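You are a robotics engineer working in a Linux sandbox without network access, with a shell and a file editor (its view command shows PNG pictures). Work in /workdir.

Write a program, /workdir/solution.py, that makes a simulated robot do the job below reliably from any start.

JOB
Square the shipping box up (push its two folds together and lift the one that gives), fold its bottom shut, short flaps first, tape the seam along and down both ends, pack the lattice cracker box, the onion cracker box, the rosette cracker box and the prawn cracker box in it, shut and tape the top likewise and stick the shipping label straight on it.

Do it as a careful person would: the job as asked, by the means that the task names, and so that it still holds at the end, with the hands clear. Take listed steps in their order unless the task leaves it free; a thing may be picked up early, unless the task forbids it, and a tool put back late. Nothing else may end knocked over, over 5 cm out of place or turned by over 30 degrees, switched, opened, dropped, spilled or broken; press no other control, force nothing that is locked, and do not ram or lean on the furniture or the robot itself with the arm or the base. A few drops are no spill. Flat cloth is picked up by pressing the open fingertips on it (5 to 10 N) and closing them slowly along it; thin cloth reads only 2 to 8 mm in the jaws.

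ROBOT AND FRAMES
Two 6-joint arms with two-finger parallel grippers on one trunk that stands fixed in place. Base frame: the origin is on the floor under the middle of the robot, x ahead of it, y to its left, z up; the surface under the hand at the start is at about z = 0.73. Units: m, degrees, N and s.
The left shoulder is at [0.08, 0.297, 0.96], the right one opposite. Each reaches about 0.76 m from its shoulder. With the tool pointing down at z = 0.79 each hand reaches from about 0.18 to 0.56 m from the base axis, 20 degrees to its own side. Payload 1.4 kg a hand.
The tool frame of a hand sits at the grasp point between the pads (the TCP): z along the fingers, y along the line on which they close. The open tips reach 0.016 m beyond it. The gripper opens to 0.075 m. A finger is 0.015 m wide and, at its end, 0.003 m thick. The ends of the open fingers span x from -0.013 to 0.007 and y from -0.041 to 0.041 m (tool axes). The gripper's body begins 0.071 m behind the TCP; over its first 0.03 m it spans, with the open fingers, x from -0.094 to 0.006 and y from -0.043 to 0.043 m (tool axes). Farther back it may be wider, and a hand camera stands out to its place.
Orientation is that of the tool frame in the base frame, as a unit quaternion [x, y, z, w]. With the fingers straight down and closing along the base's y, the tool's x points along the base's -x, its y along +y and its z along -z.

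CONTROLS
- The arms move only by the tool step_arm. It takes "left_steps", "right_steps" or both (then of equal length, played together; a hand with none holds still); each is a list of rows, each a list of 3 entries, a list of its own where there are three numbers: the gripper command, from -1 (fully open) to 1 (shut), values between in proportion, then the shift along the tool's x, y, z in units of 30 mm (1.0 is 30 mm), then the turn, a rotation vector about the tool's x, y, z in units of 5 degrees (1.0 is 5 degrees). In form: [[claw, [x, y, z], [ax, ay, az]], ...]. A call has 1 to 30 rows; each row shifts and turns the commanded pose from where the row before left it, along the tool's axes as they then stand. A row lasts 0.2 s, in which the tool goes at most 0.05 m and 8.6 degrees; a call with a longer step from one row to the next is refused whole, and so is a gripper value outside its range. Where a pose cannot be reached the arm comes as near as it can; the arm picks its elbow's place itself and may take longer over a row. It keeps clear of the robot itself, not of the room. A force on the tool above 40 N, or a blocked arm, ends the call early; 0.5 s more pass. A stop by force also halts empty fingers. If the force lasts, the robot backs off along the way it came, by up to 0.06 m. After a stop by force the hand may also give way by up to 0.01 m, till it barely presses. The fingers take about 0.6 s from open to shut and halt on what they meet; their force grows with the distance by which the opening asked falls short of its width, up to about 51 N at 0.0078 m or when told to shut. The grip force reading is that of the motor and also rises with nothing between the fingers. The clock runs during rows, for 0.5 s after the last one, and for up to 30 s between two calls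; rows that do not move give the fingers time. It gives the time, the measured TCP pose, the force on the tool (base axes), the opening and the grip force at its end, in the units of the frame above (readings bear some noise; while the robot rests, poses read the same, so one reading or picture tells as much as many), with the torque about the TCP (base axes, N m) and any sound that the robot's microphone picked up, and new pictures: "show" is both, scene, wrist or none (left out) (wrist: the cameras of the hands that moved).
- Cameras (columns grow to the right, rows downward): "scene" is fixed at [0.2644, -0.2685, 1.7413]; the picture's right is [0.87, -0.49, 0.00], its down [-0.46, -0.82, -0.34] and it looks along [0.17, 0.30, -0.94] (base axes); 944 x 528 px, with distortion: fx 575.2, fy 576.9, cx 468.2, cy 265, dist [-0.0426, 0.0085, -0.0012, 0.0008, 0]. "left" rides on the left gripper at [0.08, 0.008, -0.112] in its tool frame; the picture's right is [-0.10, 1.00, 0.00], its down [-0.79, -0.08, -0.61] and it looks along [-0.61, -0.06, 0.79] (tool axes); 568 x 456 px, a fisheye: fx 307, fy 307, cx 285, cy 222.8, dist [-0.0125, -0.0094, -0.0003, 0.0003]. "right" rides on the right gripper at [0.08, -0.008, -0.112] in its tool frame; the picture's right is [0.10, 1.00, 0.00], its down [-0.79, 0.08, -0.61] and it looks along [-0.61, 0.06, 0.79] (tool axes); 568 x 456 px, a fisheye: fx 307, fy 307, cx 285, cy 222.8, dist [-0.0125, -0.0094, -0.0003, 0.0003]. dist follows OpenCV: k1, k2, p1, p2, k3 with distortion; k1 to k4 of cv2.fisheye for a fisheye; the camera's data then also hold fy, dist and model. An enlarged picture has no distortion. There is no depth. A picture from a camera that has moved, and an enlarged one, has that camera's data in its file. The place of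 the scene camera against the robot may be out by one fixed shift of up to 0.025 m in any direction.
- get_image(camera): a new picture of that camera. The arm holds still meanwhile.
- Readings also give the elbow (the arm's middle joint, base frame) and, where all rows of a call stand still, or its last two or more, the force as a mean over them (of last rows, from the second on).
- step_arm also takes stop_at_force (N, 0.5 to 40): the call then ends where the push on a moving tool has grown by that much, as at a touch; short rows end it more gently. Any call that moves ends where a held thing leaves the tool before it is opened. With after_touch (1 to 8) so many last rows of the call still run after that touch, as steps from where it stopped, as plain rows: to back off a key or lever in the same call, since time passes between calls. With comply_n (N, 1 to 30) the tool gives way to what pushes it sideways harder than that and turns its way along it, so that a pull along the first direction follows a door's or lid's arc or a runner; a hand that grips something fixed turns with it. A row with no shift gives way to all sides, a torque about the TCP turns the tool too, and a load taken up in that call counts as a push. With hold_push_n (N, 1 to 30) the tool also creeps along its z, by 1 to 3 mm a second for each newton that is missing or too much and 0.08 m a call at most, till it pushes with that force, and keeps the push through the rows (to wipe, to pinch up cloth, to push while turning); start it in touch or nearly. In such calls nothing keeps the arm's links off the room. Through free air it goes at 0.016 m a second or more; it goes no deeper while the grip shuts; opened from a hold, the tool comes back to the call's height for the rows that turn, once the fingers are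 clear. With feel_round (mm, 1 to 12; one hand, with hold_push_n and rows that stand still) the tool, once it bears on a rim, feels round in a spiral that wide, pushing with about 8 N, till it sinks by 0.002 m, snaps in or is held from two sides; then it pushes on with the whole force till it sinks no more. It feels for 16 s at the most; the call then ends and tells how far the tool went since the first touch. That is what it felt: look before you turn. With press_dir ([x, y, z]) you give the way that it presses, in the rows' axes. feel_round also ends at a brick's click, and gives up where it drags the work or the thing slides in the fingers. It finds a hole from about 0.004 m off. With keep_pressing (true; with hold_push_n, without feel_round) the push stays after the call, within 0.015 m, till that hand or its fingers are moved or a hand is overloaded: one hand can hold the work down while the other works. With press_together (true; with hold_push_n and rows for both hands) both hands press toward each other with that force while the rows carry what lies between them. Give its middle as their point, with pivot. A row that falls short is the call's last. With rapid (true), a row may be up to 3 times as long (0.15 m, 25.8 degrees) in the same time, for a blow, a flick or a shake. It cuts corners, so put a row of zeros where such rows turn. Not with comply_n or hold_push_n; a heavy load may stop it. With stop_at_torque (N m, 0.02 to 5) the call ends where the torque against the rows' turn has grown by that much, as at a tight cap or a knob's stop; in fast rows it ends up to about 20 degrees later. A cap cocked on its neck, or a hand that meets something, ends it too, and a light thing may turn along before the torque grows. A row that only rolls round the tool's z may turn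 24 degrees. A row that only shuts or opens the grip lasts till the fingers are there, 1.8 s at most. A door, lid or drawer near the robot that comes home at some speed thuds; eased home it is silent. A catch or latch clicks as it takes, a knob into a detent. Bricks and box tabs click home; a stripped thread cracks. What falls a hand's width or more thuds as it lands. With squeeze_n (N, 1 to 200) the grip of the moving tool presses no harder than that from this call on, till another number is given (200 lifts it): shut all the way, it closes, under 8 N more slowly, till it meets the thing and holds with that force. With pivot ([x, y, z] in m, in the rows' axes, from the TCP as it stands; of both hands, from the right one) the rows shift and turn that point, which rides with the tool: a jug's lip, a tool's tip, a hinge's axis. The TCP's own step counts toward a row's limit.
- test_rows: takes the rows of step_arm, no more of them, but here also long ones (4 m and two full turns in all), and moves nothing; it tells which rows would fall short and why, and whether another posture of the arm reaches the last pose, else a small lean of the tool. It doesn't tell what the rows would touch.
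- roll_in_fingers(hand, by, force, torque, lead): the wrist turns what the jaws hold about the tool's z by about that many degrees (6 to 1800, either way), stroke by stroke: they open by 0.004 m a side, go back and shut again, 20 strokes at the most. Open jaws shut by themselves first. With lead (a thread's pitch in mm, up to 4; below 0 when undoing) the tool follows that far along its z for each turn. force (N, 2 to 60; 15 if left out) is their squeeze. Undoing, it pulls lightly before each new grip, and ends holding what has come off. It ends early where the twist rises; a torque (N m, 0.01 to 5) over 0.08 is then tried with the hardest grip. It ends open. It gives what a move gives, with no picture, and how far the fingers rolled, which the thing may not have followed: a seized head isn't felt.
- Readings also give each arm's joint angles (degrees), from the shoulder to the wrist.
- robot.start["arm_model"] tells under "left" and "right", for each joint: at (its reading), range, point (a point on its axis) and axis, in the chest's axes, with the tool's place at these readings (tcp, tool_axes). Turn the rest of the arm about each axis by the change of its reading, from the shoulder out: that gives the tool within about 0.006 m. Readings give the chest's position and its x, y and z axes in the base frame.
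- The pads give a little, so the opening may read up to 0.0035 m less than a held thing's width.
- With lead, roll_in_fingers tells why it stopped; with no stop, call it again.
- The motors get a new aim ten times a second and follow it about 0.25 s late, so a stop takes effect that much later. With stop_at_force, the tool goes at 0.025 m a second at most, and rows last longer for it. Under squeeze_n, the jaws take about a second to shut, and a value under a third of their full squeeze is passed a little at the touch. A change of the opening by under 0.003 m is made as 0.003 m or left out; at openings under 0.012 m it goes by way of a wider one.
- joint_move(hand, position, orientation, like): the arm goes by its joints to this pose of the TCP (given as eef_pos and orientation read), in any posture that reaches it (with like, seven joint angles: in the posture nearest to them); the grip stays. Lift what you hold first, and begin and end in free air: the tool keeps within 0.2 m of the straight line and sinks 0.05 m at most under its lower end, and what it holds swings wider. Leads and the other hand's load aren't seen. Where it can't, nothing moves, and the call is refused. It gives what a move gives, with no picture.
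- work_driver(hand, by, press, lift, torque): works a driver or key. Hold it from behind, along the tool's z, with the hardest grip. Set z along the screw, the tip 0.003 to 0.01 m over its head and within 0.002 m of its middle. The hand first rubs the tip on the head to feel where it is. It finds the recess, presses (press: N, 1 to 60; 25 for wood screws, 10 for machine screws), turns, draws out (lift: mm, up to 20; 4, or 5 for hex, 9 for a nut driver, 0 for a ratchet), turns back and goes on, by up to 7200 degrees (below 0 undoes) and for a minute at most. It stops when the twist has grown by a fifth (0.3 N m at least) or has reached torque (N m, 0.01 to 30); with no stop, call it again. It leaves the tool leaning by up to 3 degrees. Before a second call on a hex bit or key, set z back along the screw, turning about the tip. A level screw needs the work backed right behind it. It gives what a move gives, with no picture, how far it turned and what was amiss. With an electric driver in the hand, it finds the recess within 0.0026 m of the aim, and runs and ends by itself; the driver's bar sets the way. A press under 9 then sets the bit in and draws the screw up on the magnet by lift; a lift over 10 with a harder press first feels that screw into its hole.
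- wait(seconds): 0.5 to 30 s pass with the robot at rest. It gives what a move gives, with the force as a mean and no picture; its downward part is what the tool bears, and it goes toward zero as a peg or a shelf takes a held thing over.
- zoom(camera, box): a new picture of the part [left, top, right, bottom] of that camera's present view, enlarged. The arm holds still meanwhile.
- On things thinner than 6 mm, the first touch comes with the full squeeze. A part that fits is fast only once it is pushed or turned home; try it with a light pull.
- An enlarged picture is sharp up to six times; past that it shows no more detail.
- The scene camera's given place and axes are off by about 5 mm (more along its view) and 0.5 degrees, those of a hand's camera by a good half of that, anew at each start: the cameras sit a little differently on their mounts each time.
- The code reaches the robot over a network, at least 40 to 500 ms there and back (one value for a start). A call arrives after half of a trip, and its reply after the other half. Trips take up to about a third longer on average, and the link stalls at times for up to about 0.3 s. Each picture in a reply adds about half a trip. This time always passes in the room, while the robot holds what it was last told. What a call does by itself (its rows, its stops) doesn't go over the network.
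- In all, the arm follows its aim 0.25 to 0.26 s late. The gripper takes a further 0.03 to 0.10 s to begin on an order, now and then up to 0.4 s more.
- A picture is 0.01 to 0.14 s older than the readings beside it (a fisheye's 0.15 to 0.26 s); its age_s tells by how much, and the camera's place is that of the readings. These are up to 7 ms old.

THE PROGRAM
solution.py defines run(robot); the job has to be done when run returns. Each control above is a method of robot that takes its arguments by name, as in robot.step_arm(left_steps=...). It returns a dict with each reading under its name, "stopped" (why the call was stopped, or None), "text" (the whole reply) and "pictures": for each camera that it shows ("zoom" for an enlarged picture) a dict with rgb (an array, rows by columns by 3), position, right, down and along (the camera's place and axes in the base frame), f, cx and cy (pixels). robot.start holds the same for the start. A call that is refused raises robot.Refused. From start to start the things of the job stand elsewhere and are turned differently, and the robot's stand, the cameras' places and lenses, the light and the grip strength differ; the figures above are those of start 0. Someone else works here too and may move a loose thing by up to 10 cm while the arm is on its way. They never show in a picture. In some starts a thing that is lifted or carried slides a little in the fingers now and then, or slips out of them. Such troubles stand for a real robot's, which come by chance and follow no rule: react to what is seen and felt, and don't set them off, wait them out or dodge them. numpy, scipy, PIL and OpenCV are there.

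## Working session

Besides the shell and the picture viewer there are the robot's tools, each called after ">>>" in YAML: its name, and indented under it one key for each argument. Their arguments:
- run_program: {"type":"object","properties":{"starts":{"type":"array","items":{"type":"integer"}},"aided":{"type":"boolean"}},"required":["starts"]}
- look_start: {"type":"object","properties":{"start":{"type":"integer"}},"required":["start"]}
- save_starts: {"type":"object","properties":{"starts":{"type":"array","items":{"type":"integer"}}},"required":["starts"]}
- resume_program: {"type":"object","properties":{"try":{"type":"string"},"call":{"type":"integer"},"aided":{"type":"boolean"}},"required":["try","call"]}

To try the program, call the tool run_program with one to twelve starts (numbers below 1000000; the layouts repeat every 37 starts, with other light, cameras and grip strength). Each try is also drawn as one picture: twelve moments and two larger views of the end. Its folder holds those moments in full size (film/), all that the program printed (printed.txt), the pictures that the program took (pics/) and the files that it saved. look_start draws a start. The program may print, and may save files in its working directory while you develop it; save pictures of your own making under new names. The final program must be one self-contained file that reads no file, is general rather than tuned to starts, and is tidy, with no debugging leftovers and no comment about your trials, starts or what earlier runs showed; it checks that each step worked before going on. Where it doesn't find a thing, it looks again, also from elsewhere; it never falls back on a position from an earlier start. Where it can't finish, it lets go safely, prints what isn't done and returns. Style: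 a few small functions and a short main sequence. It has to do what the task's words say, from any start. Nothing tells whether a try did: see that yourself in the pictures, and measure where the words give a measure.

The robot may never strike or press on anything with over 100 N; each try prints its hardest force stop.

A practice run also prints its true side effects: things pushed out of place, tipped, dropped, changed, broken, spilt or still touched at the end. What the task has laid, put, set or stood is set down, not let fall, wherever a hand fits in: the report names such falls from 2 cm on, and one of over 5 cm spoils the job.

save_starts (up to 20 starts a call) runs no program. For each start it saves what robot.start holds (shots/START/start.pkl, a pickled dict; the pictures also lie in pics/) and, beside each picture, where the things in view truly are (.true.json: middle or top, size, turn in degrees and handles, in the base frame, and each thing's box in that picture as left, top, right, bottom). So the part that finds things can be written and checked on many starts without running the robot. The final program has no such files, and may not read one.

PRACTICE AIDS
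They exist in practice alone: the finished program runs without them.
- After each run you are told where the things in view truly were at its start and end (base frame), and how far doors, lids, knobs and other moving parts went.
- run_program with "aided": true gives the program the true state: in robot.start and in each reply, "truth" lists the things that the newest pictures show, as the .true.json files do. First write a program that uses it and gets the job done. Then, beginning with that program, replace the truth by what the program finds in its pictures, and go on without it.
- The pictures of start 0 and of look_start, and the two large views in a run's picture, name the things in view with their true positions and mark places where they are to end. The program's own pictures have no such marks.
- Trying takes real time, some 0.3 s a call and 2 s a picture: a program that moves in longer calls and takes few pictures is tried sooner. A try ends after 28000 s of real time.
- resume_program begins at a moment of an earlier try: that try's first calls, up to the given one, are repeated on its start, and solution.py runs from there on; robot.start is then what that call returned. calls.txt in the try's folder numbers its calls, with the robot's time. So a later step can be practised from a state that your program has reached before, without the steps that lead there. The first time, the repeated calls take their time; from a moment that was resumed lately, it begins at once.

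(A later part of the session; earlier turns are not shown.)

```bash
cd /workdir; cat dev/gun.py dev/steps.py dev/vk.py dev/pl.py dev/tp.py
```

```text
ROLLER=np.array([0.229,-0.036,0.0])
def gunframe(r):
    t=tr(r,'red tape gun'); R=rot([0,0,1],t['yaw'])
    return pose(np.r_[t['centre'][:2],0.759]+R@[-0.0934,-0.017,0],R)
def gunat(P,d,beta):
    """gun pose with roller centre at P, travelling along d, handle leading by beta"""
    d=unit(d); Z=np.array([0,0,1.]); c,s=np.cos(np.radians(beta)),np.sin(np.radians(beta))
    g=-Z*c-d*s; n=-d*c+Z*s; R=np.array([g,n,np.cross(g,n)]).T
    return pose(np.array(P)-R@ROLLER,R)
def hd(a): return np.array([np.cos(np.radians(a)),np.sin(np.radians(a)),0])
COM=np.array([0.11,0.005,0.0])
def pushes(h,T,loads):
    q=ik(h,T)[0]; W=np.zeros(6)
    for F,at in loads: W+=np.r_[F,np.cross(np.array(at)-T[:3,3],F)]
    return fk(h,q+np.degrees(jac(h,q).T@W/KP))
def guncmd(G,H,F=(0,0,0)):
    return pushes('right',G@H,[([0,0,5.0],G[:3,:3]@COM+G[:3,3]),(np.array(F,float),G[:3,:3]@ROLLER+G[:3,3])])
def others(r):
    known=('shipping box','cracker','label','leaflet','card')
    return [{k:v for k,v in t.items() if k not in('size','box')} for t in r.get('truth',[]) if not any(k in t['name'] for k in known)]
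def grep(b,H,tag):
    G=b.T('right')@np.linalg.inv(H); t=tr(b.r,'red tape gun')
    print(tag,'t',b.r['time'],'roller',(G[:3,:3]@ROLLER+G[:3,3]).round(3),'g',G[:3,0].round(2),'up',G[:3,2].round(2),'F',b.r['right_contact_force'],'w',b.r['right_grip_width'],t and (t['centre'],t['yaw'],t['tilt']),[o for o in others(b.r) if o['name']!='red tape gun'], b.r.get('sound',''))
H1=pose([0.025,0,-0.004],down(0,40)); H2=pose([0.04,0,-0.004],down(180,-6))
def gunpose(x,y,yaw): return pose([x,y,0.759],rot([0,0,1],yaw))
def grab(b,G,H):
    T=G@H; A=sh(T,-0.07*T[:3,2]); jgo(b,right=up(A,0.04),gr=-1); b.go(right=[A,up(T,0.003)],v=0.02); servo(b,right=T,n=2,tol=0.003)
    b.go(gr=1,hold=3); print('grab',b.r['right_grip_width'],err(b,dict(right=T)))
def setdown(b,G,H):
    b.go(right=[guncmd(up(G,0.03),H),guncmd(up(G,-0.005),H),up(G@H,-0.003)],v=0.012); b.go(gr=-1,hold=3); T=b.T('right'); b.go(right=sh(T,-0.07*T[:3,2]+0.02*Z))
def regrip(b,G,G2):
    grab(b,G,H1); b.go(right=guncmd(up(G,0.05),H1),v=0.012); jgo(b,right=guncmd(up(G2,0.05),H1),w=4); setdown(b,G2,H1); look(b)
    grab(b,G2,H2); b.go(right=guncmd(up(G2,0.15),H2),v=0.012,show='scene')
def roller(b,H=H2):
    G=b.T('right')@np.linalg.inv(H); return G[:3,:3]@ROLLER+G[:3,3]
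Z=np.array([0,0,1.])
def fl(r,n):
    t=tr(r,'shipping box '+n+' flap'); return np.array(t['pivot']),unit(t['axis'])
def rep3(b,tag,hs=('left','right')):
    o=f'{tag} t={b.r["time"]}'
    for h in hs:
        T=b.T(h); o+=f' {h[0]}{T[:3,3].round(3)} F{np.round(b.r[h+"_contact_force"]).astype(int)}'
    s=boxstate(b.r).replace('None','-').replace('(l,r,f,b)','')
    import re; print(o,re.sub(r'(?<=\d)\.\d(?=[,\] ])','',s[s.find('yaw'):]),s[4:s.find('yaw')])
def wall(b):
    for n in('left wall','right wall'):
        t=tr(b.r,'shipping box '+n)
        if t: return t['now']
    t=tr(b.r,'shipping box back wall'); return 180-t['now']
def open_box(b):
    F=flatframe(b.robot.start); yaw=tr(b.robot.start,'shipping box inside')['yaw']
    P=lambda *p: F[:3,:3]@p+F[:3,3]; V=lambda *p: F[:3,:3]@p; u=V(1,0,0)
    RL=lean(yaw,18,yaw+90); RR=lean(yaw+180,14,yaw+90)
    L=tip(P(-0.212,0,0),RL); R=tip(P(0.22,0,0),RR)
    jgo(b,left=up(L,0.06),right=up(R,0.06),gl=1,gr=1)
    b.go(left=up(L,-0.014),right=up(R,-0.014),v=0.015)
    L[:3,3]=b.T('left')[:3,3]; z0=b.T('right')[2,3]; R[2,3]=z0
    pin=lambda f: push('left',L,V(0.9*f,0,-6))
    b.go(left=[pin(0),pin(3)],right=[up(R,0.008),sh(R,V(-0.075,0,0.006))],v=0.012)
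    R[:2,3]=b.T('right')[:2,3]; bias=b.T('right')[2,3]-z0-0.006
    print("z0",L[2,3],z0)
    for hover in(0.007,0.005,0.009,0.003,0.006,0.008):
        for k in range(4):
            C=up(R,hover-bias); b.go(left=[pin(0),pin(3)],right=[sh(C,0.016*u),push('right',C,-4*u)],v=0.012)
            e=b.T('right')[2,3]-z0-hover; bias+=e
            if abs(e)<0.001: break
        R[:2,3]=b.T('right')[:2,3]
        S=[(10,0),(12,0.025),(26,0.03),(24,0.07)]
        b.go(left=[pin(f) for f,z in S],right=[push('right',up(R,z+hover),-f*u) for f,z in S],v=0.008)
        d=(R[:3,3]-b.T('right')[:3,3])@u; print('hover',hover,k,'e %.4f'%e,'in %.3f'%d,'wall',wall(b),b.r['right_contact_force'])
        if d>0.025: break
        b.go(left=[pin(12),pin(3)],right=[push('right',up(R,hover),-12*u),up(R,hover)],v=0.015)
    def arc(a):
        t=np.radians(a); return sh(R,V(0.162*(np.cos(t)-1),0,0.162*np.sin(t)))
    b.go(left=[pin(4)]*2,right=[push('right',arc(a),-4*u) for a in(55,75)],v=0.015); rep3(b,'open')
    b.go(right=[arc(a) for a in(60,45,28)],v=0.02)
    b.go(right=sh(b.cmd['right'],V(0.03,0,0.05)),left=sh(L,V(-0.02,0,0.1)),v=0.015)
    jgo(b,left=pose([0.3,0.25,0.97],down(0,20)),right=pose([0.25,-0.4,0.97],down(0,20)))
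    look(b); rep3(b,'rest'); assert wall(b)>12
def margin(h,Ts): return min(ik(h,T)[1] for T in Ts)
def flapframe(p,ex,ez): return pose(p,frame(ez,ex))

def look(b,cam='scene'):
    r=b.robot.get_image(camera=cam); b.r=dict(b.r); b.r['truth']=r.get('truth',[]); return r['pictures'][cam]

def flaps(b,k='bottom'):
    o=''
    for n in('left','right','front','back'):
        t=tr(b.r,f'shipping box {n} {k} flap')
        if t: o+=f" {n[0]}:{t['pivot']}"
    return o
def wrist(T): return T[:3,3]-T[:3,:3]@[0.044,0,0.1665]
def stand_up(b,at=(0.47,-0.04)):
    h='left'; p,u=fl(b.r,'back bottom'); u=unit([u[0],u[1],0]); v=np.cross(Z,u); psi=40; c=np.radians(30)
    HE=pose([0.04,0,-0.062],rot([0,1,0],-psi)); ez=v*np.cos(c)-Z*np.sin(c)
    T=flapframe(p-0.08*v+0.08*ez,-u,ez)@HE; A=sh(T,-0.045*v+0.008*Z); E=flapframe([*at,0.95],[-1,0,0],[0,0,-1])@HE
    jgo(b,left=up(A,0.08),gl=-0.7); b.go(left=[A,T],v=0.015); rep3(b,'at',[h])
    b.go(left=up(T,0.005),gl=1,hold=5,squeeze_n=6); rep3(b,'pinch',[h]); print(b.r['left_grip_width'])
    U=sh(T,0.12*Z+0.02*v-0.03*u); b.go(left=U,v=0.012); rep3(b,'lift',[h]); print(b.r['left_grip_width'])
    b.go(left=U,hold=3,squeeze_n=200,show='both'); print(b.r['left_grip_width'])
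    M=lerp(U,E,0.45); M[2,3]=E[2,3]+0.01
    b.go(left=M,v=0.015,w=4,show='scene'); rep3(b,'up',[h])
    b.go(left=E,v=0.015,w=5,hold=3,show='scene'); rep3(b,'turned',[h]); print(flaps(b))
    b.go(left=up(E,-0.04),v=0.01,show='both'); rep3(b,'down',[h]); print(flaps(b))
def spin(axis,deg):
    """Rotation matrices about coordinate axis 0, 1 or 2; deg may be an array."""
    t=np.radians(deg); R=np.zeros(np.shape(t)+(3,3)); i,j=(axis+1)%3,(axis+2)%3
    R[...,axis,axis]=1; R[...,i,i]=R[...,j,j]=np.cos(t); R[...,j,i]=np.sin(t); R[...,i,j]=-np.sin(t)
    return R
def vik(h,T):
    s=SIDE[h]; R=T[...,:3,:3]; W=T[...,:3,3]-R@[0.044,0,0.1665]-[0.06,0.3*s,0.96]
    az=np.degrees(np.arctan2(W[...,1],W[...,0])); M=spin(2,-az)@R
    ph=np.degrees(np.arctan2(M[...,0,2],M[...,2,2])); ph=ph+360*(ph<-45)
    yaw=np.degrees(np.arcsin(np.clip(-M[...,1,2],-1,1))); N=spin(0,-yaw)@spin(1,-ph)@M
    roll=np.degrees(np.arctan2(N[...,1,0],N[...,0,0]))
    r=np.hypot(W[...,0],W[...,1])-0.02-0.074*np.sin(np.radians(ph)); z=W[...,2]-0.074*np.cos(np.radians(ph))
    a,b=0.264,np.hypot(0.06,0.245); c=(r*r+z*z-a*a-b*b)/(2*a*b); e=np.arccos(np.clip(c,-1,1))
    q2=np.degrees(np.arctan2(r,z)-np.arctan2(b*np.sin(e),a+b*np.cos(e))); q3=np.degrees(e+np.arctan2(0.06,0.245))
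    q=np.stack([-s*az,q2,q3,ph-q2-q3,90-s*yaw,-s*roll],-1)
    m=np.minimum(np.minimum(q-LIM[:,0],LIM[:,1]-q).min(-1),np.degrees(e)-15-100*np.maximum(c-1,0))
    return q,m
def vspheres(h,T,w=0.0):
    q=vik(h,T)[0]; s=SIDE[h]; S=hand_spheres(w); A=spin(2,-s*q[...,0])
    R2=A@spin(1,q[...,1]); R3=R2@spin(1,q[...,2]); R4=R3@spin(1,q[...,3])
    a=A@[0.02,0,0]+[0.06,0.3*s,0.96]; e=a+R2@[0,0,0.264]; j4=e+R3@[-0.06,0,0.245]
    P=[j4+R4@[-0.07,0,0.074],j4+R4@[-0.04,0,0]]+[a+(e-a)*k for k in(.3,.65,1)]+[e+(j4-e)*k for k in(.25,.5,.75,1)]
    C=np.concatenate([S[:,:3]@np.swapaxes(T[...,:3,:3],-1,-2)+T[...,None,:3,3],np.stack(P,-2)],-2)
    return C,np.r_[S[:,3],[.034]*2,[.045]*3,[.04]*4]
def vboxgap(C,r,F,half):
    d=np.abs((C-F[...,None,:3,3])@F[...,:3,:3])-half
    return np.linalg.norm(np.maximum(d,0),axis=-1)+np.minimum(d.max(-1),0)-r
def vlinks(h,q):
    """Joint origins and axes, and the tool pose, for arrays of joint angles."""
    s=SIDE[h]; R=np.eye(3); p=np.array([0.06,0.3*s,0.96]); O=[]; A=[]
    for i,(axis,sign,zero,step) in enumerate(((2,-s,0,(0.02,0,0)),(1,1,0,(0,0,0.264)),(1,1,0,(-0.06,0,0.245)),(1,1,0,(0,0,0.074)),(0,-s,90,(0,0,0)),(2,-s,0,(0.044,0,0.1665)))):
        R=R@spin(axis,sign*(q[...,i]-zero)); O.append(p+0*R[...,0]); A.append(sign*R[...,axis]); p=p+R@step
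    return np.stack(O,-2),np.stack(A,-2),R,p
def qmargin(q): return np.minimum(np.minimum(q-LIM[:,0],LIM[:,1]-q).min(-1),q[...,2]-28.8)
def vmargin(h,T,F):
    q,m=vik(h,T); O,A,R,p=vlinks(h,q); tau=(A*np.cross(p[...,None,:]-O,np.asarray(F)[...,None,:])).sum(-1)
    return np.minimum(m,qmargin(q+np.degrees(tau/KP)))
def vfk(h,q):
    R,p=vlinks(h,q)[2:]; T=np.zeros(q.shape[:-1]+(4,4)); T[...,:3,:3]=R; T[...,:3,3]=p; T[...,3,3]=1; return T
TRUNK=[(pose([0.0,0,0.89],np.eye(3)),np.array([0.13,0.2,0.03]))]
def clearance(h,T,obs,w=0.075,other=None,held=None):
    """Least distance of the arm (and of the spheres it holds) from the table, the obstacles and the other arm."""
    C,r=vspheres(h,T,w)
    if held is not None:
        C=np.concatenate([C,held[:,:3]@np.swapaxes(T[...,:3,:3],-1,-2)+T[...,None,:3,3]],-2); r=np.r_[r,held[:,3]]
    g=C[...,2]-r-0.73
    for F,half in obs: g=np.minimum(g,vboxgap(C,r,F,half))
    if other is not None: g=np.minimum(g,(np.linalg.norm(C[...,None,:]-other[0],axis=-1)-other[1]).min(-1)-r-0.02)
    return g.min(-1)
RNG=np.random.default_rng(0)
def route(h,A,B,obs,w=0.075,other=None,held=None,want=0.035):
    qa,qb=vik(h,A)[0],vik(h,B)[0]; s=np.linspace(0,1,13)[1:,None]
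    ends=clearance(h,np.array([A,B]),obs,w,other,held)
    def score(V):
        N=np.concatenate([np.broadcast_to(qa,V[:,:1].shape),V,np.broadcast_to(qb,V[:,:1].shape)],1)
        Q=(N[:,:-1,None]*(1-s)+N[:,1:,None]*s).reshape(len(V),-1,6); T=vfk(h,Q); P=T[...,:3,3]
        need=np.minimum(want,np.minimum(ends[0]-0.003+0.3*np.linalg.norm(P-A[:3,3],axis=-1),ends[1]-0.003+0.3*np.linalg.norm(P-B[:3,3],axis=-1)))
        lack=np.maximum(need-clearance(h,T,obs,w,other,held),0).max(1)
        return lack*100+np.linalg.norm(np.diff(P,axis=1),axis=-1).sum(1)+np.abs(np.diff(N,axis=1)).max(-1).sum(1)/400,lack,T
    V=np.array([[qa+(qb-qa)/3,qa+(qb-qa)*2/3]]); cost,lack,T=score(V)
    for sd in(30,30,15,15,8) if lack[0]>0 else ():
        V=np.clip(V[[cost.argmin()]]+RNG.normal(size=(80,2,6))*sd*[0.6,0.7,0.7,1,1,1]*(np.arange(80)>0)[:,None,None],LIM[:,0]+[6,6,34,6,8,6],LIM[:,1]-[6,6,6,6,8,6]); cost,lack,T=score(V)
    i=cost.argmin()
    if lack[i]>0.003: print('route lacks',h,lack[i].round(3),ends.round(3))
    return list(T[i,2::3])
def transit(b,h,T,obs,held=None,**kw):
    o='left' if h=='right' else 'right'
    return b.go(**{h:route(h,b.cmd[h],T,obs+TRUNK,other=vspheres(o,b.T(o),0.075),held=held)},**kw)
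def clutter(r,skip=()):
    o=[]
    for t in r.get('truth',[]):
        if ('cracker' in t['name'] or 'feeder' in t['name']) and t['name'] not in skip: o.append((bframe(t['centre'],t['yaw'],t['centre'][2]),np.array(t['size'])/2))
    return o
def solid(U): return [(U@pose([0,0,0.04],np.eye(3)),np.array([0.113,0.083,0.094]))]
def pin_pose(B,al=-0.05,z=0.0): return hold_pose(B,z,al,45)
def press_roof(b,B):
    L=Hyb('left',(0.007,0,0.016)); jgo(b,left=pin_pose(B,z=0.09),gl=-1); servo(b,left=pin_pose(B,z=0.075),n=2)
    L.d=b.cmd['left'][:3,3]-pin_pose(B,z=0.075)[:3,3]; L.d[2]=0
    for z,f,w in((0.04,5,0.075),(0.015,8,0.075),(0.008,9,0.04)):
        b.go(left=L.cmd(pin_pose(B,z=z),-f*Z),gl=gap2grip(w),v=0.012); L.update(b,0.5); rep4(b,f'roof {L.e}',['left'])
    return L
def turn_box(b,B,L,to,zc=-0.06):
    Bs=[lerp(B,to,s) for s in np.linspace(0,1,4)]
    R=lambda B,o=0: tip(at(B,0.085,-0.083-o,zc),B[:3,:3]@down(85,52),(-0.003,0,0.016))
    jgo(b,right=up(R(B,0.05),0.04),gr=1); servo(b,right=R(B,0.02),n=1); 
    for Bk in Bs[1:]:
        b.go(left=L.cmd(pin_pose(Bk,z=0.008),-8*Z),right=push('right',R(Bk),3*Bk[:3,1]),v=0.012,show='scene'); L.update(b,0.3); rep4(b,'turn '+err(b,dict(right=R(Bk))))
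    b.go(right=[R(Bk,0.04),up(R(Bk,0.06),0.1)])
    return Bs[-1]
def tape(b,B,H):
    B=up(B,0.009); a=B[:3,0]; Hi=np.linalg.inv(H); R=Hyb('right',at(Hi,*ROLLER),(5.0,at(Hi,*COM)))
    def mv(x,z,be,fa=0,fz=0,c=0,gain=0.4,**k):
        b.go(right=R.cmd(gunat(at(B,x,c,z),-a,be)@H,fa*a+fz*Z),v=0.015,**k); R.update(b,gain); p=(roller(b,H)-B[:3,3])@B[:3,:3]
        print(f'{x*1000:.0f},{z*1000:.0f}>{(p*1000).round().astype(int)}{b.r.get("heard","")}',end='; '); return p
    def free(x,z,be,c=0):
        for k in range(4):
            p=mv(x,z,be,c=c,gain=0.7)
            if np.linalg.norm(p-[x,c,z])<0.004: break
    jgo(b,right=guncmd(gunat(at(B,0.1,-0.05,0.05),-a,-15),H),w=4)
    free(0.085,0.025,-15,-0.055); z0=mv(0.085,0.008,-15,fz=-4,c=-0.055)[2]-0.012; B=up(B,z0); R.d[2]=0
    mv(0.1,0.03,-15,c=-0.04); mv(0.15,0.02,-15); free(0.14,-0.058,-15)
    for z in(-0.058,-0.03,-0.01): w=mv(0.122,z,-15,fa=-4.5)[0]
    R.d-=(R.d@a)*a; mv(w+0.016,-0.01,-15); mv(w+0.016,0.024,-15); free(w-0.018,0.02,-15)
    mv(w-0.018,0.012,-15,fz=-6)
    for x,be in((0.07,-10),(0.04,-5),(0.015,0)): mv(x,0.012,be,fz=-7)
    T=b.T('left'); b.go(left=[T,up(T,0.03),sh(T,0.06*Z-0.06*a+0.1*B[:3,1])],v=0.015,show='scene')
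    K=lambda z: tip(at(B,-0.02,0.058,z),B[:3,:3]@down(-55,72),(0.007,0,0.016))
    jgo(b,left=sh(K(0.04),0.05*B[:3,1]-0.04*a),gl=1)
    for x,be in((-0.015,15),(-0.045,32),(-0.075,48)): mv(x,0.012,be,fz=-7)
    L=Hyb('left',(0.007,0,0.016)); servo(b,left=K(0.025),n=2); L.d=b.cmd['left'][:3,3]-K(0.025)[:3,3]; L.d[2]=0
    b.go(left=L.cmd(K(0.005),-12*Z),v=0.012,show='scene'); print(L.update(b))
    z1=mv(-0.09,0.012,50,fz=-5)[2]
    for x in np.arange(-0.1,-0.16,-0.01):
        p=mv(x,0.012,50,fz=-4,gain=0.2)
        if p[2]<z1-0.008: break
    B=up(B,z1-0.012); R.d[2]=0; x=p[0]; free(x-0.008,-0.014,50)
    for z in(-0.014,-0.038,-0.06): x=mv(x+0.004,z,50,fa=4.5)[0]-0.004
    look(b)
    for be in(40,32,25):
        mv(x+0.004,-0.06,be,fa=4)
        if 'snap' in b.r.get('heard',''): break
    R.d-=(R.d@a)*a; mv(x-0.035,-0.05,35); mv(x-0.04,0.05,35)
    T=b.T('left'); b.go(left=[T,up(T,0.03),sh(T,0.05*Z+0.04*B[:3,1]-0.04*a)],v=0.015)
```

```bash
cd /workdir; cat dev/col.py
```

```text
def hand_spheres(w=0.0):
    S=[]
    for s in(-1,1):
        y=s*(w/2+0.002)
        S+=[(0.003,y,0.012,.004),(-0.009,y,0.012,.004),(0.002,y,-0.025,.005),(-0.045,y,-0.025,.005),(0,y,-0.055,.007),(-0.07,y,-0.052,.006)]
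        S+=[(x,s*0.028,-0.086,.016) for x in(-0.079,-0.044,-0.009)]
    S+=[(-0.044,0,-0.122,.036),(-0.044,0,-0.1665,.04),(0.03,0,-0.122,.012),(0.085,0,-0.118,.022)]
    return np.array(S)
def spheres(h,T,w=0.0):
    q=ik(h,T)[0]; _,(a,e,j4,j5)=fk(h,q,True); S=hand_spheres(w)
    P=[np.c_[S[:,:3]@T[:3,:3].T+T[:3,3],S[:,3]]]
    az=rot([0,0,1],-SIDE[h]*q[0]); out=-(az@rot([0,1,0],q[1]+q[2]+q[3]))[:,0]
    P.append([[*(j5+0.07*out),.034],[*(j4+0.04*out),.034]]+[[*(a+(e-a)*k),.045] for k in(.3,.65,1)]+[[*(e+(j4-e)*k),.04] for k in(.25,.5,.75,1)])
    return np.vstack(P)
def armgap(A,B): return (np.linalg.norm(A[:,None,:3]-B[None,:,:3],axis=2)-A[:,None,3]-B[None,:,3]).min()
def boxgap(S,F,half):
    d=np.abs((S[:,:3]-F[:3,3])@F[:3,:3])-half
    return (np.linalg.norm(np.maximum(d,0),axis=1)+np.minimum(d.max(1),0)-S[:,3]).min()
def bframe(c,head,z): return pose([c[0],c[1],z],rot([0,0,1],head))
def at(F,*p): return F[:3,:3]@p+F[:3,3]
def flap_tip(B,e,half,ph,r,along,R,o):
    """B: x along the seam; e: inward direction (box axes)"""
    e=np.array(e,float); t=np.radians(ph)
    p=-half*e+r*(np.cos(t)*Z+np.sin(t)*e)+0.002*(np.sin(t)*Z-np.cos(t)*e)+along
    return tip(at(B,*p),B[:3,:3]@R,o)
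def short_pose(B,h,ph,r=0.055,fw=None):
    s=SIDE[h]; e=np.array([s,0,0.]); ln=np.interp(ph,[0,70,135],[45,40,14])
    fw=(0 if h=='left' else 20) if fw is None else fw
    z=-Z+np.tan(np.radians(ln))*e+np.tan(np.radians(fw))*np.array([0,1,0])
    return flap_tip(B,e,0.11,ph,r,np.array([0,0.02*fw/20,0]),frame(z,-e),(np.interp(ph,[30,90],[-0.013,0.007]),0,0.016))
def truebox(b,k='bottom',z=None):
    look(b); P={}
    for n in('left','right','front','back'):
        t=tr(b.r,f'shipping box {n} {k} flap')
        if t: P[n]=(np.array(t['pivot']),unit(t['axis']))
    n='back' if 'back' in P else 'front'; a=P[n][1]*[1,1,0]; a=unit(a*np.sign(a@[1,-1,0]))
    c=(P['front'][0]+P['back'][0])/2 if 'front' in P and 'back' in P else (P['left'][0]+P['right'][0])/2
    return bframe(c,np.degrees(np.arctan2(a[1],a[0])),P[n][0][2]-0.004)
def head(F): return np.degrees(np.arctan2(F[1,0],F[0,0]))
def short_pose(B,h,ph,r=0.055,fw=0,off=0.0,ln=None):
    s=SIDE[h]; e=np.array([s,0,0.]); ln=np.interp(ph,[0,90,140],[45,45,28]) if ln is None else ln
    R=rot([1,0,0],fw)@frame(-Z+np.tan(np.radians(ln))*e,-e)
    return flap_tip(B,e,0.11,ph,r,np.array([0,off,0]),R,(np.interp(ph,[30,90],[-0.013,0.007]),0,0.016))
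def anchor_pose(B,h,side=-1,psi=40,along=0.06):
    s=SIDE[h]; e=np.array([s,0,0.]); R=frame(-Z+np.tan(np.radians(psi))*e,-e)
    return pose(at(B,-s*along,side*0.082,0.064),B[:3,:3]@R)
def hinge(b,n,k='bottom'):
    t=tr(b.r,f'shipping box {n} {k} flap'); a=unit(np.array(t['axis'])*[1,1,0]); return np.array(t['pivot']),a*np.sign(a@[1,-1,0])
def nearframe(b):
    look(b); p,a=hinge(b,'front'); return bframe(p+0.082*np.cross(Z,a),np.degrees(np.arctan2(a[1],a[0])),0.908)
def squeeze_short(b,B,F=4.5,show=(),w=0.06,top=140):
    def S(ph,f,r=None):
        o={}
        for h in('left','right'):
            e=SIDE[h]*B[:3,0]; t=np.radians(ph)
            T=short_pose(B,h,ph,np.interp(ph,[0,60,140],[0.066,0.062,0.055]))
            o[h]=push(h,T,f*(np.cos(t)*e-np.sin(t)*Z))
        return o
    def out(P,d,z): return {h:sh(T,-d*SIDE[h]*B[:3,0]+z*Z) for h,T in P.items()}
    g=gap2grip(w); jgo(b,**out(S(0,0),0.05,0.05),gl=g,gr=g); b.go(**out(S(0,0),0.03,0))
    for ph,f in((0,0),(5,F),(20,F),(35,F),(50,F),(70,F),(90,F),(115,F),(top,F)):
        b.go(**S(ph,f),v=0.01,**({'show':'scene'} if ph in show else {})); rep3(b,ph)
    P=[S(110,0),S(80,0),S(50,0),out(S(30,0),0.04,0.03)]
    b.go(**{h:[p[h] for p in P] for h in P[0]},v=0.015,show='scene'); rep3(b,'back')
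def square(b,B,over=137):
    A=anchor_pose(B,'left')
    def wp(th,z):
        t=np.radians(th); return tip(at(B,0.112+0.125*np.cos(t),-0.08+0.125*np.sin(t),z-0.025),B[:3,:3]@rot([0,0,1],-8)@frame([-np.tan(np.radians(60)),0,-1],[1,0,0]),(-0.013,0,0.016))
    W=sh(wp(50,0.025),0.05*B[:3,0]); jgo(b,left=up(A,0.025),right=sh(W,0.06*Z),gr=1)
    b.go(right=[W]+[wp(th,0.025) for th in(60,90,110,125,over)],v=0.015,show='scene'); rep3(b,'over')
    b.go(right=[wp(th,0.025) for th in(115,95,70)],v=0.015); rep3(b,'back')
    b.go(right=[wp(th,0.025) for th in(80,93)],v=0.01); rep3(b,'sq')
    b.go(left=up(A,-0.005),right=wp(93,0),v=0.01); rep3(b,'down')
    b.go(gl=-0.5,hold=2); b.go(left=sh(A,0.07*Z-0.06*B[:3,0]),right=sh(b.cmd['right'],0.05*B[:3,0]))
def midframe(b,k='bottom',z=0.908):
    look(b); l,r=hinge(b,'left',k)[0],hinge(b,'right',k)[0]; d=r-l
    return bframe((l+r)/2,np.degrees(np.arctan2(d[1],d[0])),z)
def lag(b,h,cap=12.):
    """joint offset between command and arm, limited to that of a push of cap newtons"""
    q=joints(b.r,h); d=ik(h,b.cmd[h])[0]-ik(h,b.T(h))[0]
    e=np.linalg.norm(b.cmd[h][:3,3]-b.T(h)[:3,3]); return d*min(1,cap/300/max(e,1e-6))
def off(h,T,d): return fk(h,ik(h,T)[0]+d)
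def track(b,cap=12.,**kw):
    a={h:off(h,kw.pop(h),lag(b,h,cap)) for h in('left','right') if h in kw}
    return b.go(**a,**kw)
def err(b,P): return ' '.join(f'{h[0]}{((b.T(h)[:3,3]-T[:3,3])*1000).round().astype(int)}' for h,T in P.items())
def square(b,B,over=137):
    A=anchor_pose(B,'left'); U=up(A,0.025)
    def wp(th,z):
        t=np.radians(th); return tip(at(B,0.112+0.125*np.cos(t),-0.08+0.125*np.sin(t),z-0.025),B[:3,:3]@rot([0,0,1],-8)@frame([-np.tan(np.radians(60)),0,-1],[1,0,0]),(-0.013,0,0.016))
    W=sh(wp(50,0.025),0.05*B[:3,0]); jgo(b,left=U,right=sh(W,0.02*Z),gr=1)
    b.go(right=[W]+[wp(th,0.025) for th in(60,90,110)],v=0.015)
    for th in(125,over): track(b,left=U,right=wp(th,0.025),v=0.015); rep3(b,th)
    b.go(left=[U]*3,right=[wp(th,0.025) for th in(115,95,70)],v=0.015); rep3(b,'back')
    b.go(right=wp(85,0.025),v=0.01); track(b,left=U,right=wp(91,0.025)); rep3(b,'sq')
    b.go(left=up(b.cmd['left'],-0.03),right=up(b.cmd['right'],-0.025),v=0.01); rep3(b,'down')
    b.go(right=sh(b.cmd['right'],0.05*B[:3,0])); b.go(gl=-0.7,hold=2); b.go(left=sh(b.T('left'),0.07*Z-0.06*B[:3,0]))
def squeeze_short(b,B,show=(),w=0.06,top=140):
    S=lambda ph: {h:short_pose(B,h,ph,np.interp(ph,[0,60,140],[0.064,0.062,0.055]),fw=np.interp(ph,[0,90],[10,0])) for h in('left','right')}
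    def out(P,d,z): return {h:sh(T,-d*SIDE[h]*B[:3,0]+z*Z) for h,T in P.items()}
    g=gap2grip(w); jgo(b,**out(S(0),0.04,0.01),gl=g,gr=g); b.go(**out(S(0),0.015,0))
    for ph in(0,12,24,36,50,65,80,100,120,top):
        track(b,**S(ph),v=0.01,**({'show':'scene'} if ph in show else {})); rep3(b,f'{ph} {err(b,S(ph))}')
    P=[S(110),S(80),S(50),out(S(30),0.04,0.02)]
    b.go(**{h:[p[h] for p in P] for h in P[0]},v=0.015,show='scene'); rep3(b,'back')
def two_pose(B,h,ph,side=-1):
    return short_pose(B,h,ph,np.interp(ph,[0,60,140],[0.060,0.064,0.055]),off=side*np.interp(ph,[45,80],[0.022,0]),fw=np.interp(ph,[45,90],[12,4]),ln=np.interp(ph,[0,60,100,140],[28,38,38,28]))
def fold_short(b,B,h,A,show=(),top=140):
    o='left' if h=='right' else 'right'; e=SIDE[h]*B[:3,0]
    S=lambda ph: two_pose(B,h,ph)
    jgo(b,**{h:sh(S(0),-0.09*e),'g'+h[0]:gap2grip(0.062)}); b.go(**{h:sh(S(0),-0.02*e)},v=0.015)
    for ph in(0,10,20,32,45,60,75,90,115,top):
        P={h:S(ph),o:A}; track(b,**P,v=0.01,**({'show':'scene'} if ph in show else {})); rep3(b,f'{ph} {err(b,P)}')
    b.go(**{h:[S(110),S(80),S(50),sh(S(30),-0.05*e+0.01*Z)],o:[A]*4},v=0.015,show='scene'); rep3(b,'back')
def far_pose(B,ph,r=0.06,along=-0.07,yaw=15,pit=50):
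    return flap_tip(B,[0,-1,0],0.082,ph,r,np.array([along,0,0.004]),down(yaw,pit),(0.005,0,0.016))
def near_pose(B,ph,along=-0.02):
    ln=np.interp(ph,[0,60],[22,42])
    return flap_tip(B,[0,1,0],0.082,ph,np.interp(ph,[0,50],[0.055,0.06]),np.array([along,0,0.004]),down(90,ln),(np.interp(ph,[30,90],[-0.013,0.007]),0,0.016))
def hold_pose(B,z=0.0,along=-0.07,pit=45):
    return tip(at(B,along,0,0.008+z),B[:3,:3]@down(0,pit),(0.007,0,0.016))
def rep4(b,tag,hs=('left','right')):
    s=boxstate(b.r).replace('None','-'); import re
    print(f'{tag} t={b.r["time"]:.0f}',' '.join(f'{h[0]}F{np.round(b.r[h+"_contact_force"]).astype(int)}' for h in hs),re.sub(r'(?<=\d)\.\d(?=[,\] ])','',s[s.find('yaw'):s.find(' top')]).replace('(l,r,f,b)',''),s[4:s.find('yaw')])
def fold_short(b,B,h,A,show=(),top=152):
    o='left' if h=='right' else 'right'; e=SIDE[h]*B[:3,0]
    S=lambda ph: two_pose(B,h,ph)
    jgo(b,**{h:sh(S(0),-0.09*e),'g'+h[0]:gap2grip(0.062)}); b.go(**{h:sh(S(0),-0.02*e)},v=0.015)
    for ph in(0,15,30,45,60,75,95,120,top):
        P={h:S(ph),o:A}; track(b,cap=12 if ph<70 else 4,**P,v=0.01,**({'show':'scene'} if ph in show else {}))
        if ph in(45,75,top): rep4(b,f'{ph} {err(b,P)}')
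    b.go(**{h:[S(110),S(80),S(50),sh(S(30),-0.05*e+0.01*Z)],o:[A]*4},v=0.015,show='scene'); rep4(b,'back')
def swap(b):
    B=nearframe(b); a=B[:3,0]
    A=anchor_pose(B,'right',along=0.07); b.go(right=[sh(A,0.05*Z+0.04*a),A],gr=-0.6,v=0.02); track(b,right=A); b.go(gr=1,hold=2); print(b.r['right_grip_width'])
    b.go(gl=-0.6,hold=2); b.go(left=sh(b.cmd['left'],0.055*Z-0.05*a)); b.go(left=sh(two_pose(B,'left',0),-0.07*a+0.04*Z)); rep4(b,'swap')
def fold_long(b,B):
    a,c=B[:3,0],B[:3,1]
    L=lambda ph: far_pose(B,ph,r=np.interp(ph,[60,115],[0.06,0.055]),along=-0.04,yaw=np.interp(ph,[-20,45],[18,8]),pit=np.interp(ph,[60,115],[58,45])); R=lambda ph: near_pose(B,ph,-0.005)
    b.go(gr=-0.6,hold=2)
    b.go(left=[sh(L(-15),-0.08*a+0.03*Z),L(-15)],right=[sh(b.cmd['right'],0.055*Z+0.04*a),sh(R(0),-0.04*c+0.05*Z)],gl=1,v=0.02)
    b.go(right=sh(R(0),-0.02*c),gr=-0.9)
    for f,n in((0,0),(12,12),(25,25),(40,40),(60,40),(80,40),(100,40),(120,40),(80,40),(45,40),(40,60),(40,80),(40,100),(40,120),(40,80),(30,40),(-5,0)):
        P=dict(left=L(f),right=R(n)); track(b,cap=8 if max(f,n)<70 else 4,**P,v=0.01,**({'show':'scene'} if (f,n) in((40,40),(120,40),(40,120),(-5,0)) else {})); rep4(b,f'{f},{n} {err(b,P)}')
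def servo(b,cap=12.,tol=0.005,n=3,show=None,**P):
    kw={k:P.pop(k) for k in list(P) if k not in('left','right')}
    for k in range(n):
        track(b,cap=cap,**P,**{'v':0.012,**kw})
        if max(np.linalg.norm(b.T(h)[:3,3]-T[:3,3]) for h,T in P.items())<tol: break
    if show: look(b,show)
    return k
def two_pose(B,h,ph,side=-1):
    I=lambda x,y: np.interp(ph,x,y)
    return short_pose(B,h,ph,I([0,40,90,150],[0.062,0.067,0.062,0.058]),off=side*I([45,80],[0.022,0]),fw=I([45,90],[12,4]),ln=I([0,60,100,140],[28,38,38,28]))
def fold_short(b,B,h,A,show=(),top=150):
    o='left' if h=='right' else 'right'; e=SIDE[h]*B[:3,0]
    S=lambda ph: two_pose(B,h,ph)
    jgo(b,**{h:sh(S(0),-0.09*e),'g'+h[0]:gap2grip(0.062)}); b.go(**{h:sh(S(0),-0.02*e)},v=0.015)
    for ph in(0,15,30,45,60,80,105,130,top):
        P={h:S(ph),o:A}; k=servo(b,cap=12 if ph<70 else 7,**P,show='scene' if ph in show else None)
        if ph in(30,45,60,top): rep4(b,f'{ph} {k} {err(b,P)}')
    b.go(**{h:[S(110),S(80),S(50),sh(S(30),-0.05*e+0.01*Z)],o:[A]*4},v=0.015,show='scene'); rep4(b,'back')
def fold_long(b,B):
    a,c=B[:3,0],B[:3,1]
    L=lambda ph: far_pose(B,ph,r=np.interp(ph,[60,115],[0.064,0.058]),along=-0.04,yaw=np.interp(ph,[-20,45],[18,8]),pit=np.interp(ph,[60,115],[58,45])); R=lambda ph: near_pose(B,ph,-0.005)
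    b.go(gr=-0.6,hold=2); U=sh(b.cmd['right'],0.05*Z+0.03*a)
    b.go(right=U,v=0.02); jgo(b,left=sh(L(-20),-0.08*a+0.03*Z),right=sh(R(0),-0.05*c+0.05*Z),gl=1)
    b.go(left=L(-20),right=sh(R(0),-0.025*c),gr=-0.9,show='scene'); rep4(b,'ready')
    for f,n in((0,0),(15,15),(30,30),(45,45),(70,40),(95,40),(120,40),(80,40),(40,40),(40,70),(40,95),(40,120),(40,80),(30,40),(-5,0)):
        P=dict(left=L(f),right=R(n)); k=servo(b,cap=10,n=3 if max(f,n)>=45 or f==n else 1,**P,show='scene' if (f,n) in((45,45),(120,40),(40,120),(-5,0)) else None); rep4(b,f'{f},{n} {k} {err(b,P)}')
        if np.linalg.norm(b.T('left')[:3,3]-P['left'][:3,3])>0.03: return
def two_pose(B,h,ph,side=-1):
    I=lambda x,y: np.interp(ph,x,y)
    return short_pose(B,h,ph,I([0,40,90,150],[0.062,0.067,0.062,0.058]),off=I([45,80,140],[side*0.022,0,0.012]),fw=I([45,90,140],[12,6,12]),ln=I([0,60,100,140,165],[28,38,38,24,10]))
def fold_short(b,B,h,A,show=(),top=165):
    o='left' if h=='right' else 'right'; e=SIDE[h]*B[:3,0]
    S=lambda ph: two_pose(B,h,ph)
    jgo(b,**{h:sh(S(0),-0.09*e),'g'+h[0]:gap2grip(0.062)}); b.go(**{h:sh(S(0),-0.02*e)},v=0.015)
    for ph in(0,15,30,45,60,80,110,140,top):
        P={h:S(ph),o:A}; k=servo(b,cap=12 if ph<70 else 8,n=3 if ph in(15,30,45,top) else 1,**P,show='scene' if ph in show else None)
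        if ph in(45,top): rep4(b,f'{ph} {k} {err(b,P)}')
    b.go(**{h:[S(140),S(110),S(80),S(50),sh(S(30),-0.05*e+0.01*Z)],o:[A]*5},v=0.02,show='scene'); rep4(b,'back')
def fold_long(b,B):
    a,c=B[:3,0],B[:3,1]
    L=lambda ph: far_pose(B,ph,r=0.062,along=-0.04,yaw=np.interp(ph,[-20,45],[18,8]),pit=np.interp(ph,[45,95],[58,45])); R=lambda ph: near_pose(B,ph,-0.005)
    b.go(gr=-0.6,hold=2); U=sh(b.cmd['right'],0.05*Z+0.03*a)
    b.go(right=U,v=0.02); jgo(b,left=sh(L(-25),-0.08*a+0.03*Z),right=sh(R(0),-0.05*c+0.05*Z),gl=1)
    b.go(left=L(-25),right=sh(R(0),-0.025*c),gr=-0.9,show='scene'); rep4(b,'ready')
    for f,n in((0,0),(15,15),(30,30),(45,45),(70,40),(95,40),(60,40),(40,70),(40,95),(30,50),(-5,0)):
        P=dict(left=L(f),right=R(n)); k=servo(b,cap=12,n=3 if 95 in(f,n) or f==n else 1,**P,show='scene' if (f,n) in((45,45),(95,40),(40,95),(-5,0)) else None); rep4(b,f'{f},{n} {k} {err(b,P)}')
        if np.linalg.norm(b.T('left')[:3,3]-P['left'][:3,3])>0.03: return
def fold_short(b,B,h,A,show=(),top=166):
    o='left' if h=='right' else 'right'; e=SIDE[h]*B[:3,0]
    S=lambda ph: two_pose(B,h,ph)
    jgo(b,**{h:sh(S(0),-0.09*e),'g'+h[0]:gap2grip(0.062)}); b.go(**{h:sh(S(0),-0.02*e)},v=0.015)
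    for ph in(0,15,30,45,60,80):
        P={h:S(ph),o:A}; k=servo(b,cap=12 if ph<70 else 8,n=3 if ph in(15,30,45) else 1,**P)
    b.go(**{h:[S(110),push(h,S(140),-2*e),push(h,S(top),-4*e)],o:[A,push(o,A,2*e),push(o,A,4*e)]},v=0.012); rep4(b,f'ff {err(b,{h:S(top),o:A})}')
    for k in range(5):
        P={h:sh(S(top),(b.T(o)[:3,3]-A[:3,3])*[1,1,0]),o:A}; e1=(b.T(h)[:3,3]-P[h][:3,3])@e
        if e1<0.002: break
        track(b,cap=14,**P); rep4(b,f'{k} {e1:.3f} {err(b,P)}')
    b.go(**{h:[S(140),S(110),S(80),S(50),sh(S(30),-0.05*e+0.01*Z)],o:[A]*5},v=0.02,show='scene'); rep4(b,'back')
def fold_long(b,B):
    a,c=B[:3,0],B[:3,1]
    L=lambda ph: far_pose(B,ph,r=0.062,along=-0.025,yaw=np.interp(ph,[-20,45],[16,5]),pit=np.interp(ph,[45,95],[60,52])); R=lambda ph: near_pose(B,ph,-0.015)
    b.go(gr=-0.6,hold=2); U=sh(b.cmd['right'],0.05*Z+0.03*a)
    b.go(right=U,v=0.02); jgo(b,left=sh(L(-25),-0.08*a+0.03*Z),right=sh(R(0),-0.05*c+0.05*Z),gl=1)
    b.go(left=L(-25),right=sh(R(0),-0.025*c),gr=-1,show='scene'); rep4(b,'ready')
    for f,n in((0,0),(15,15),(30,30),(45,45),(70,35),(95,35),(60,35),(35,70),(35,95),(30,50),(-5,0)):
        P=dict(left=L(f),right=R(n)); k=servo(b,cap=12,n=3 if 95 in(f,n) or f==n else 1,**P,show='scene' if (f,n) in((45,45),(95,35),(35,95),(-5,0)) else None); rep4(b,f'{f},{n} {k} {err(b,P)}')
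        if np.linalg.norm(b.T('left')[:3,3]-P['left'][:3,3])>0.03: return

def unwedge(b,B,A):
    e=-B[:3,0]; W=up(two_pose(B,'right',0),-0.075)
    b.go(right=[sh(W,-0.03*e),W,push('right',W,5*e)],left=[A,A,push('left',A,-4*e)],v=0.012,hold=2,show='scene'); rep4(b,'pushed')
    b.go(right=[sh(W,-0.03*e),sh(W,-0.05*e+0.08*Z)],left=[A,A],v=0.02,show='scene'); rep4(b,'unwedged')
def panels(B,l=0,r=0,n=0,f=0):
    o=[(B@pose([0,0,-0.047],np.eye(3)),np.array([0.112,0.082,0.05]))]
    for ph,e,half,w,z in((l,[1,0,0],0.11,0.076,0),(r,[-1,0,0],0.11,0.076,0),(n,[0,1,0],0.082,0.107,0.004),(f,[0,-1,0],0.082,0.107,0.004)):
        e=np.array(e,float); t=np.radians(ph); u=np.cos(t)*Z+np.sin(t)*e
        o.append((B@pose(-half*e+z*Z+0.04*u,frame(u,np.cross(Z,e))),np.array([w,0.002,0.04])))
    return o
def bodygap(h,T,w,pan):
    S=spheres(h,T,w); keep=[i for i in range(len(S)) if i not in(0,1,2,3,9,10,11,12)]
    return round(1000*min(boxgap(S[keep],F,hf) for F,hf in pan))
def long_poses(B,ph):
    I=lambda x,y: np.interp(ph,x,y)
    L=far_pose(B,ph,r=I([0,45],[0.06,0.052]),along=I([35,75],[-0.03,-0.06]),yaw=I([-20,45],[24,8]),pit=I([0,60],[52,50]))
    R=flap_tip(B,[0,1,0],0.082,ph,I([0,45],[0.056,0.052]),np.array([I([35,75],[-0.02,0.03]),0,0.004]),down(90,I([0,60],[22,42])),(I([30,90],[-0.013,0.007]),0,0.016))
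    return dict(left=L,right=R)
def fold_long(b,B):
    a,c=B[:3,0],B[:3,1]; S=lambda ph: long_poses(B,ph); L=S(-25)['left']; R=S(0)['right']
    b.go(gr=-0.2,hold=2); U=sh(b.cmd['right'],0.05*Z+0.03*a)
    b.go(right=U,v=0.02,show='scene'); rep4(b,'off'); jgo(b,left=sh(L,-0.06*a+0.05*Z),right=sh(R,-0.05*c+0.05*Z),gl=1)
    b.go(left=L,right=sh(R,-0.025*c),gr=-1,show='scene'); rep4(b,'ready')
    for ph in(0,15,28,40,52,64,78,94):
        P=S(ph); k=servo(b,cap=14,n=3,**P,show='scene' if ph in(40,94) else None); rep4(b,f'{ph} {k} {err(b,P)}')
    P=[S(70),S(45),S(20)]
    b.go(**{h:[p[h] for p in P]+[up(P[-1][h],0.04)] for h in SIDE},v=0.015,show='scene'); rep4(b,'rest')
class Hyb:
    """position target with a push along F; sideways errors are integrated, along F the target follows the surface"""
    def __init__(s,h,pt=np.zeros(3),load=None): s.h=h; s.d=np.zeros(3); s.pt=np.array(pt,float); s.load=load
    def cmd(s,T,F):
        s.T,s.F=T,np.array(F,float); U=sh(T,s.d); L=[(s.F,at(U,*s.pt))]
        if s.load is not None: L.append((s.load[0]*Z,at(U,*s.load[1])))
        return pushes(s.h,U,L)
    def update(s,b,gain=0.8):
        e=at(s.T,*s.pt)-at(b.T(s.h),*s.pt); s.e=e
        if np.linalg.norm(s.F)>0.5:
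            n=unit(s.F); s.d=s.d-(s.d@n)*n+gain*(e-(e@n)*n)-np.clip(e@n,-0.012,0.012)*n
        else: s.d=s.d+gain*e
        return e
```

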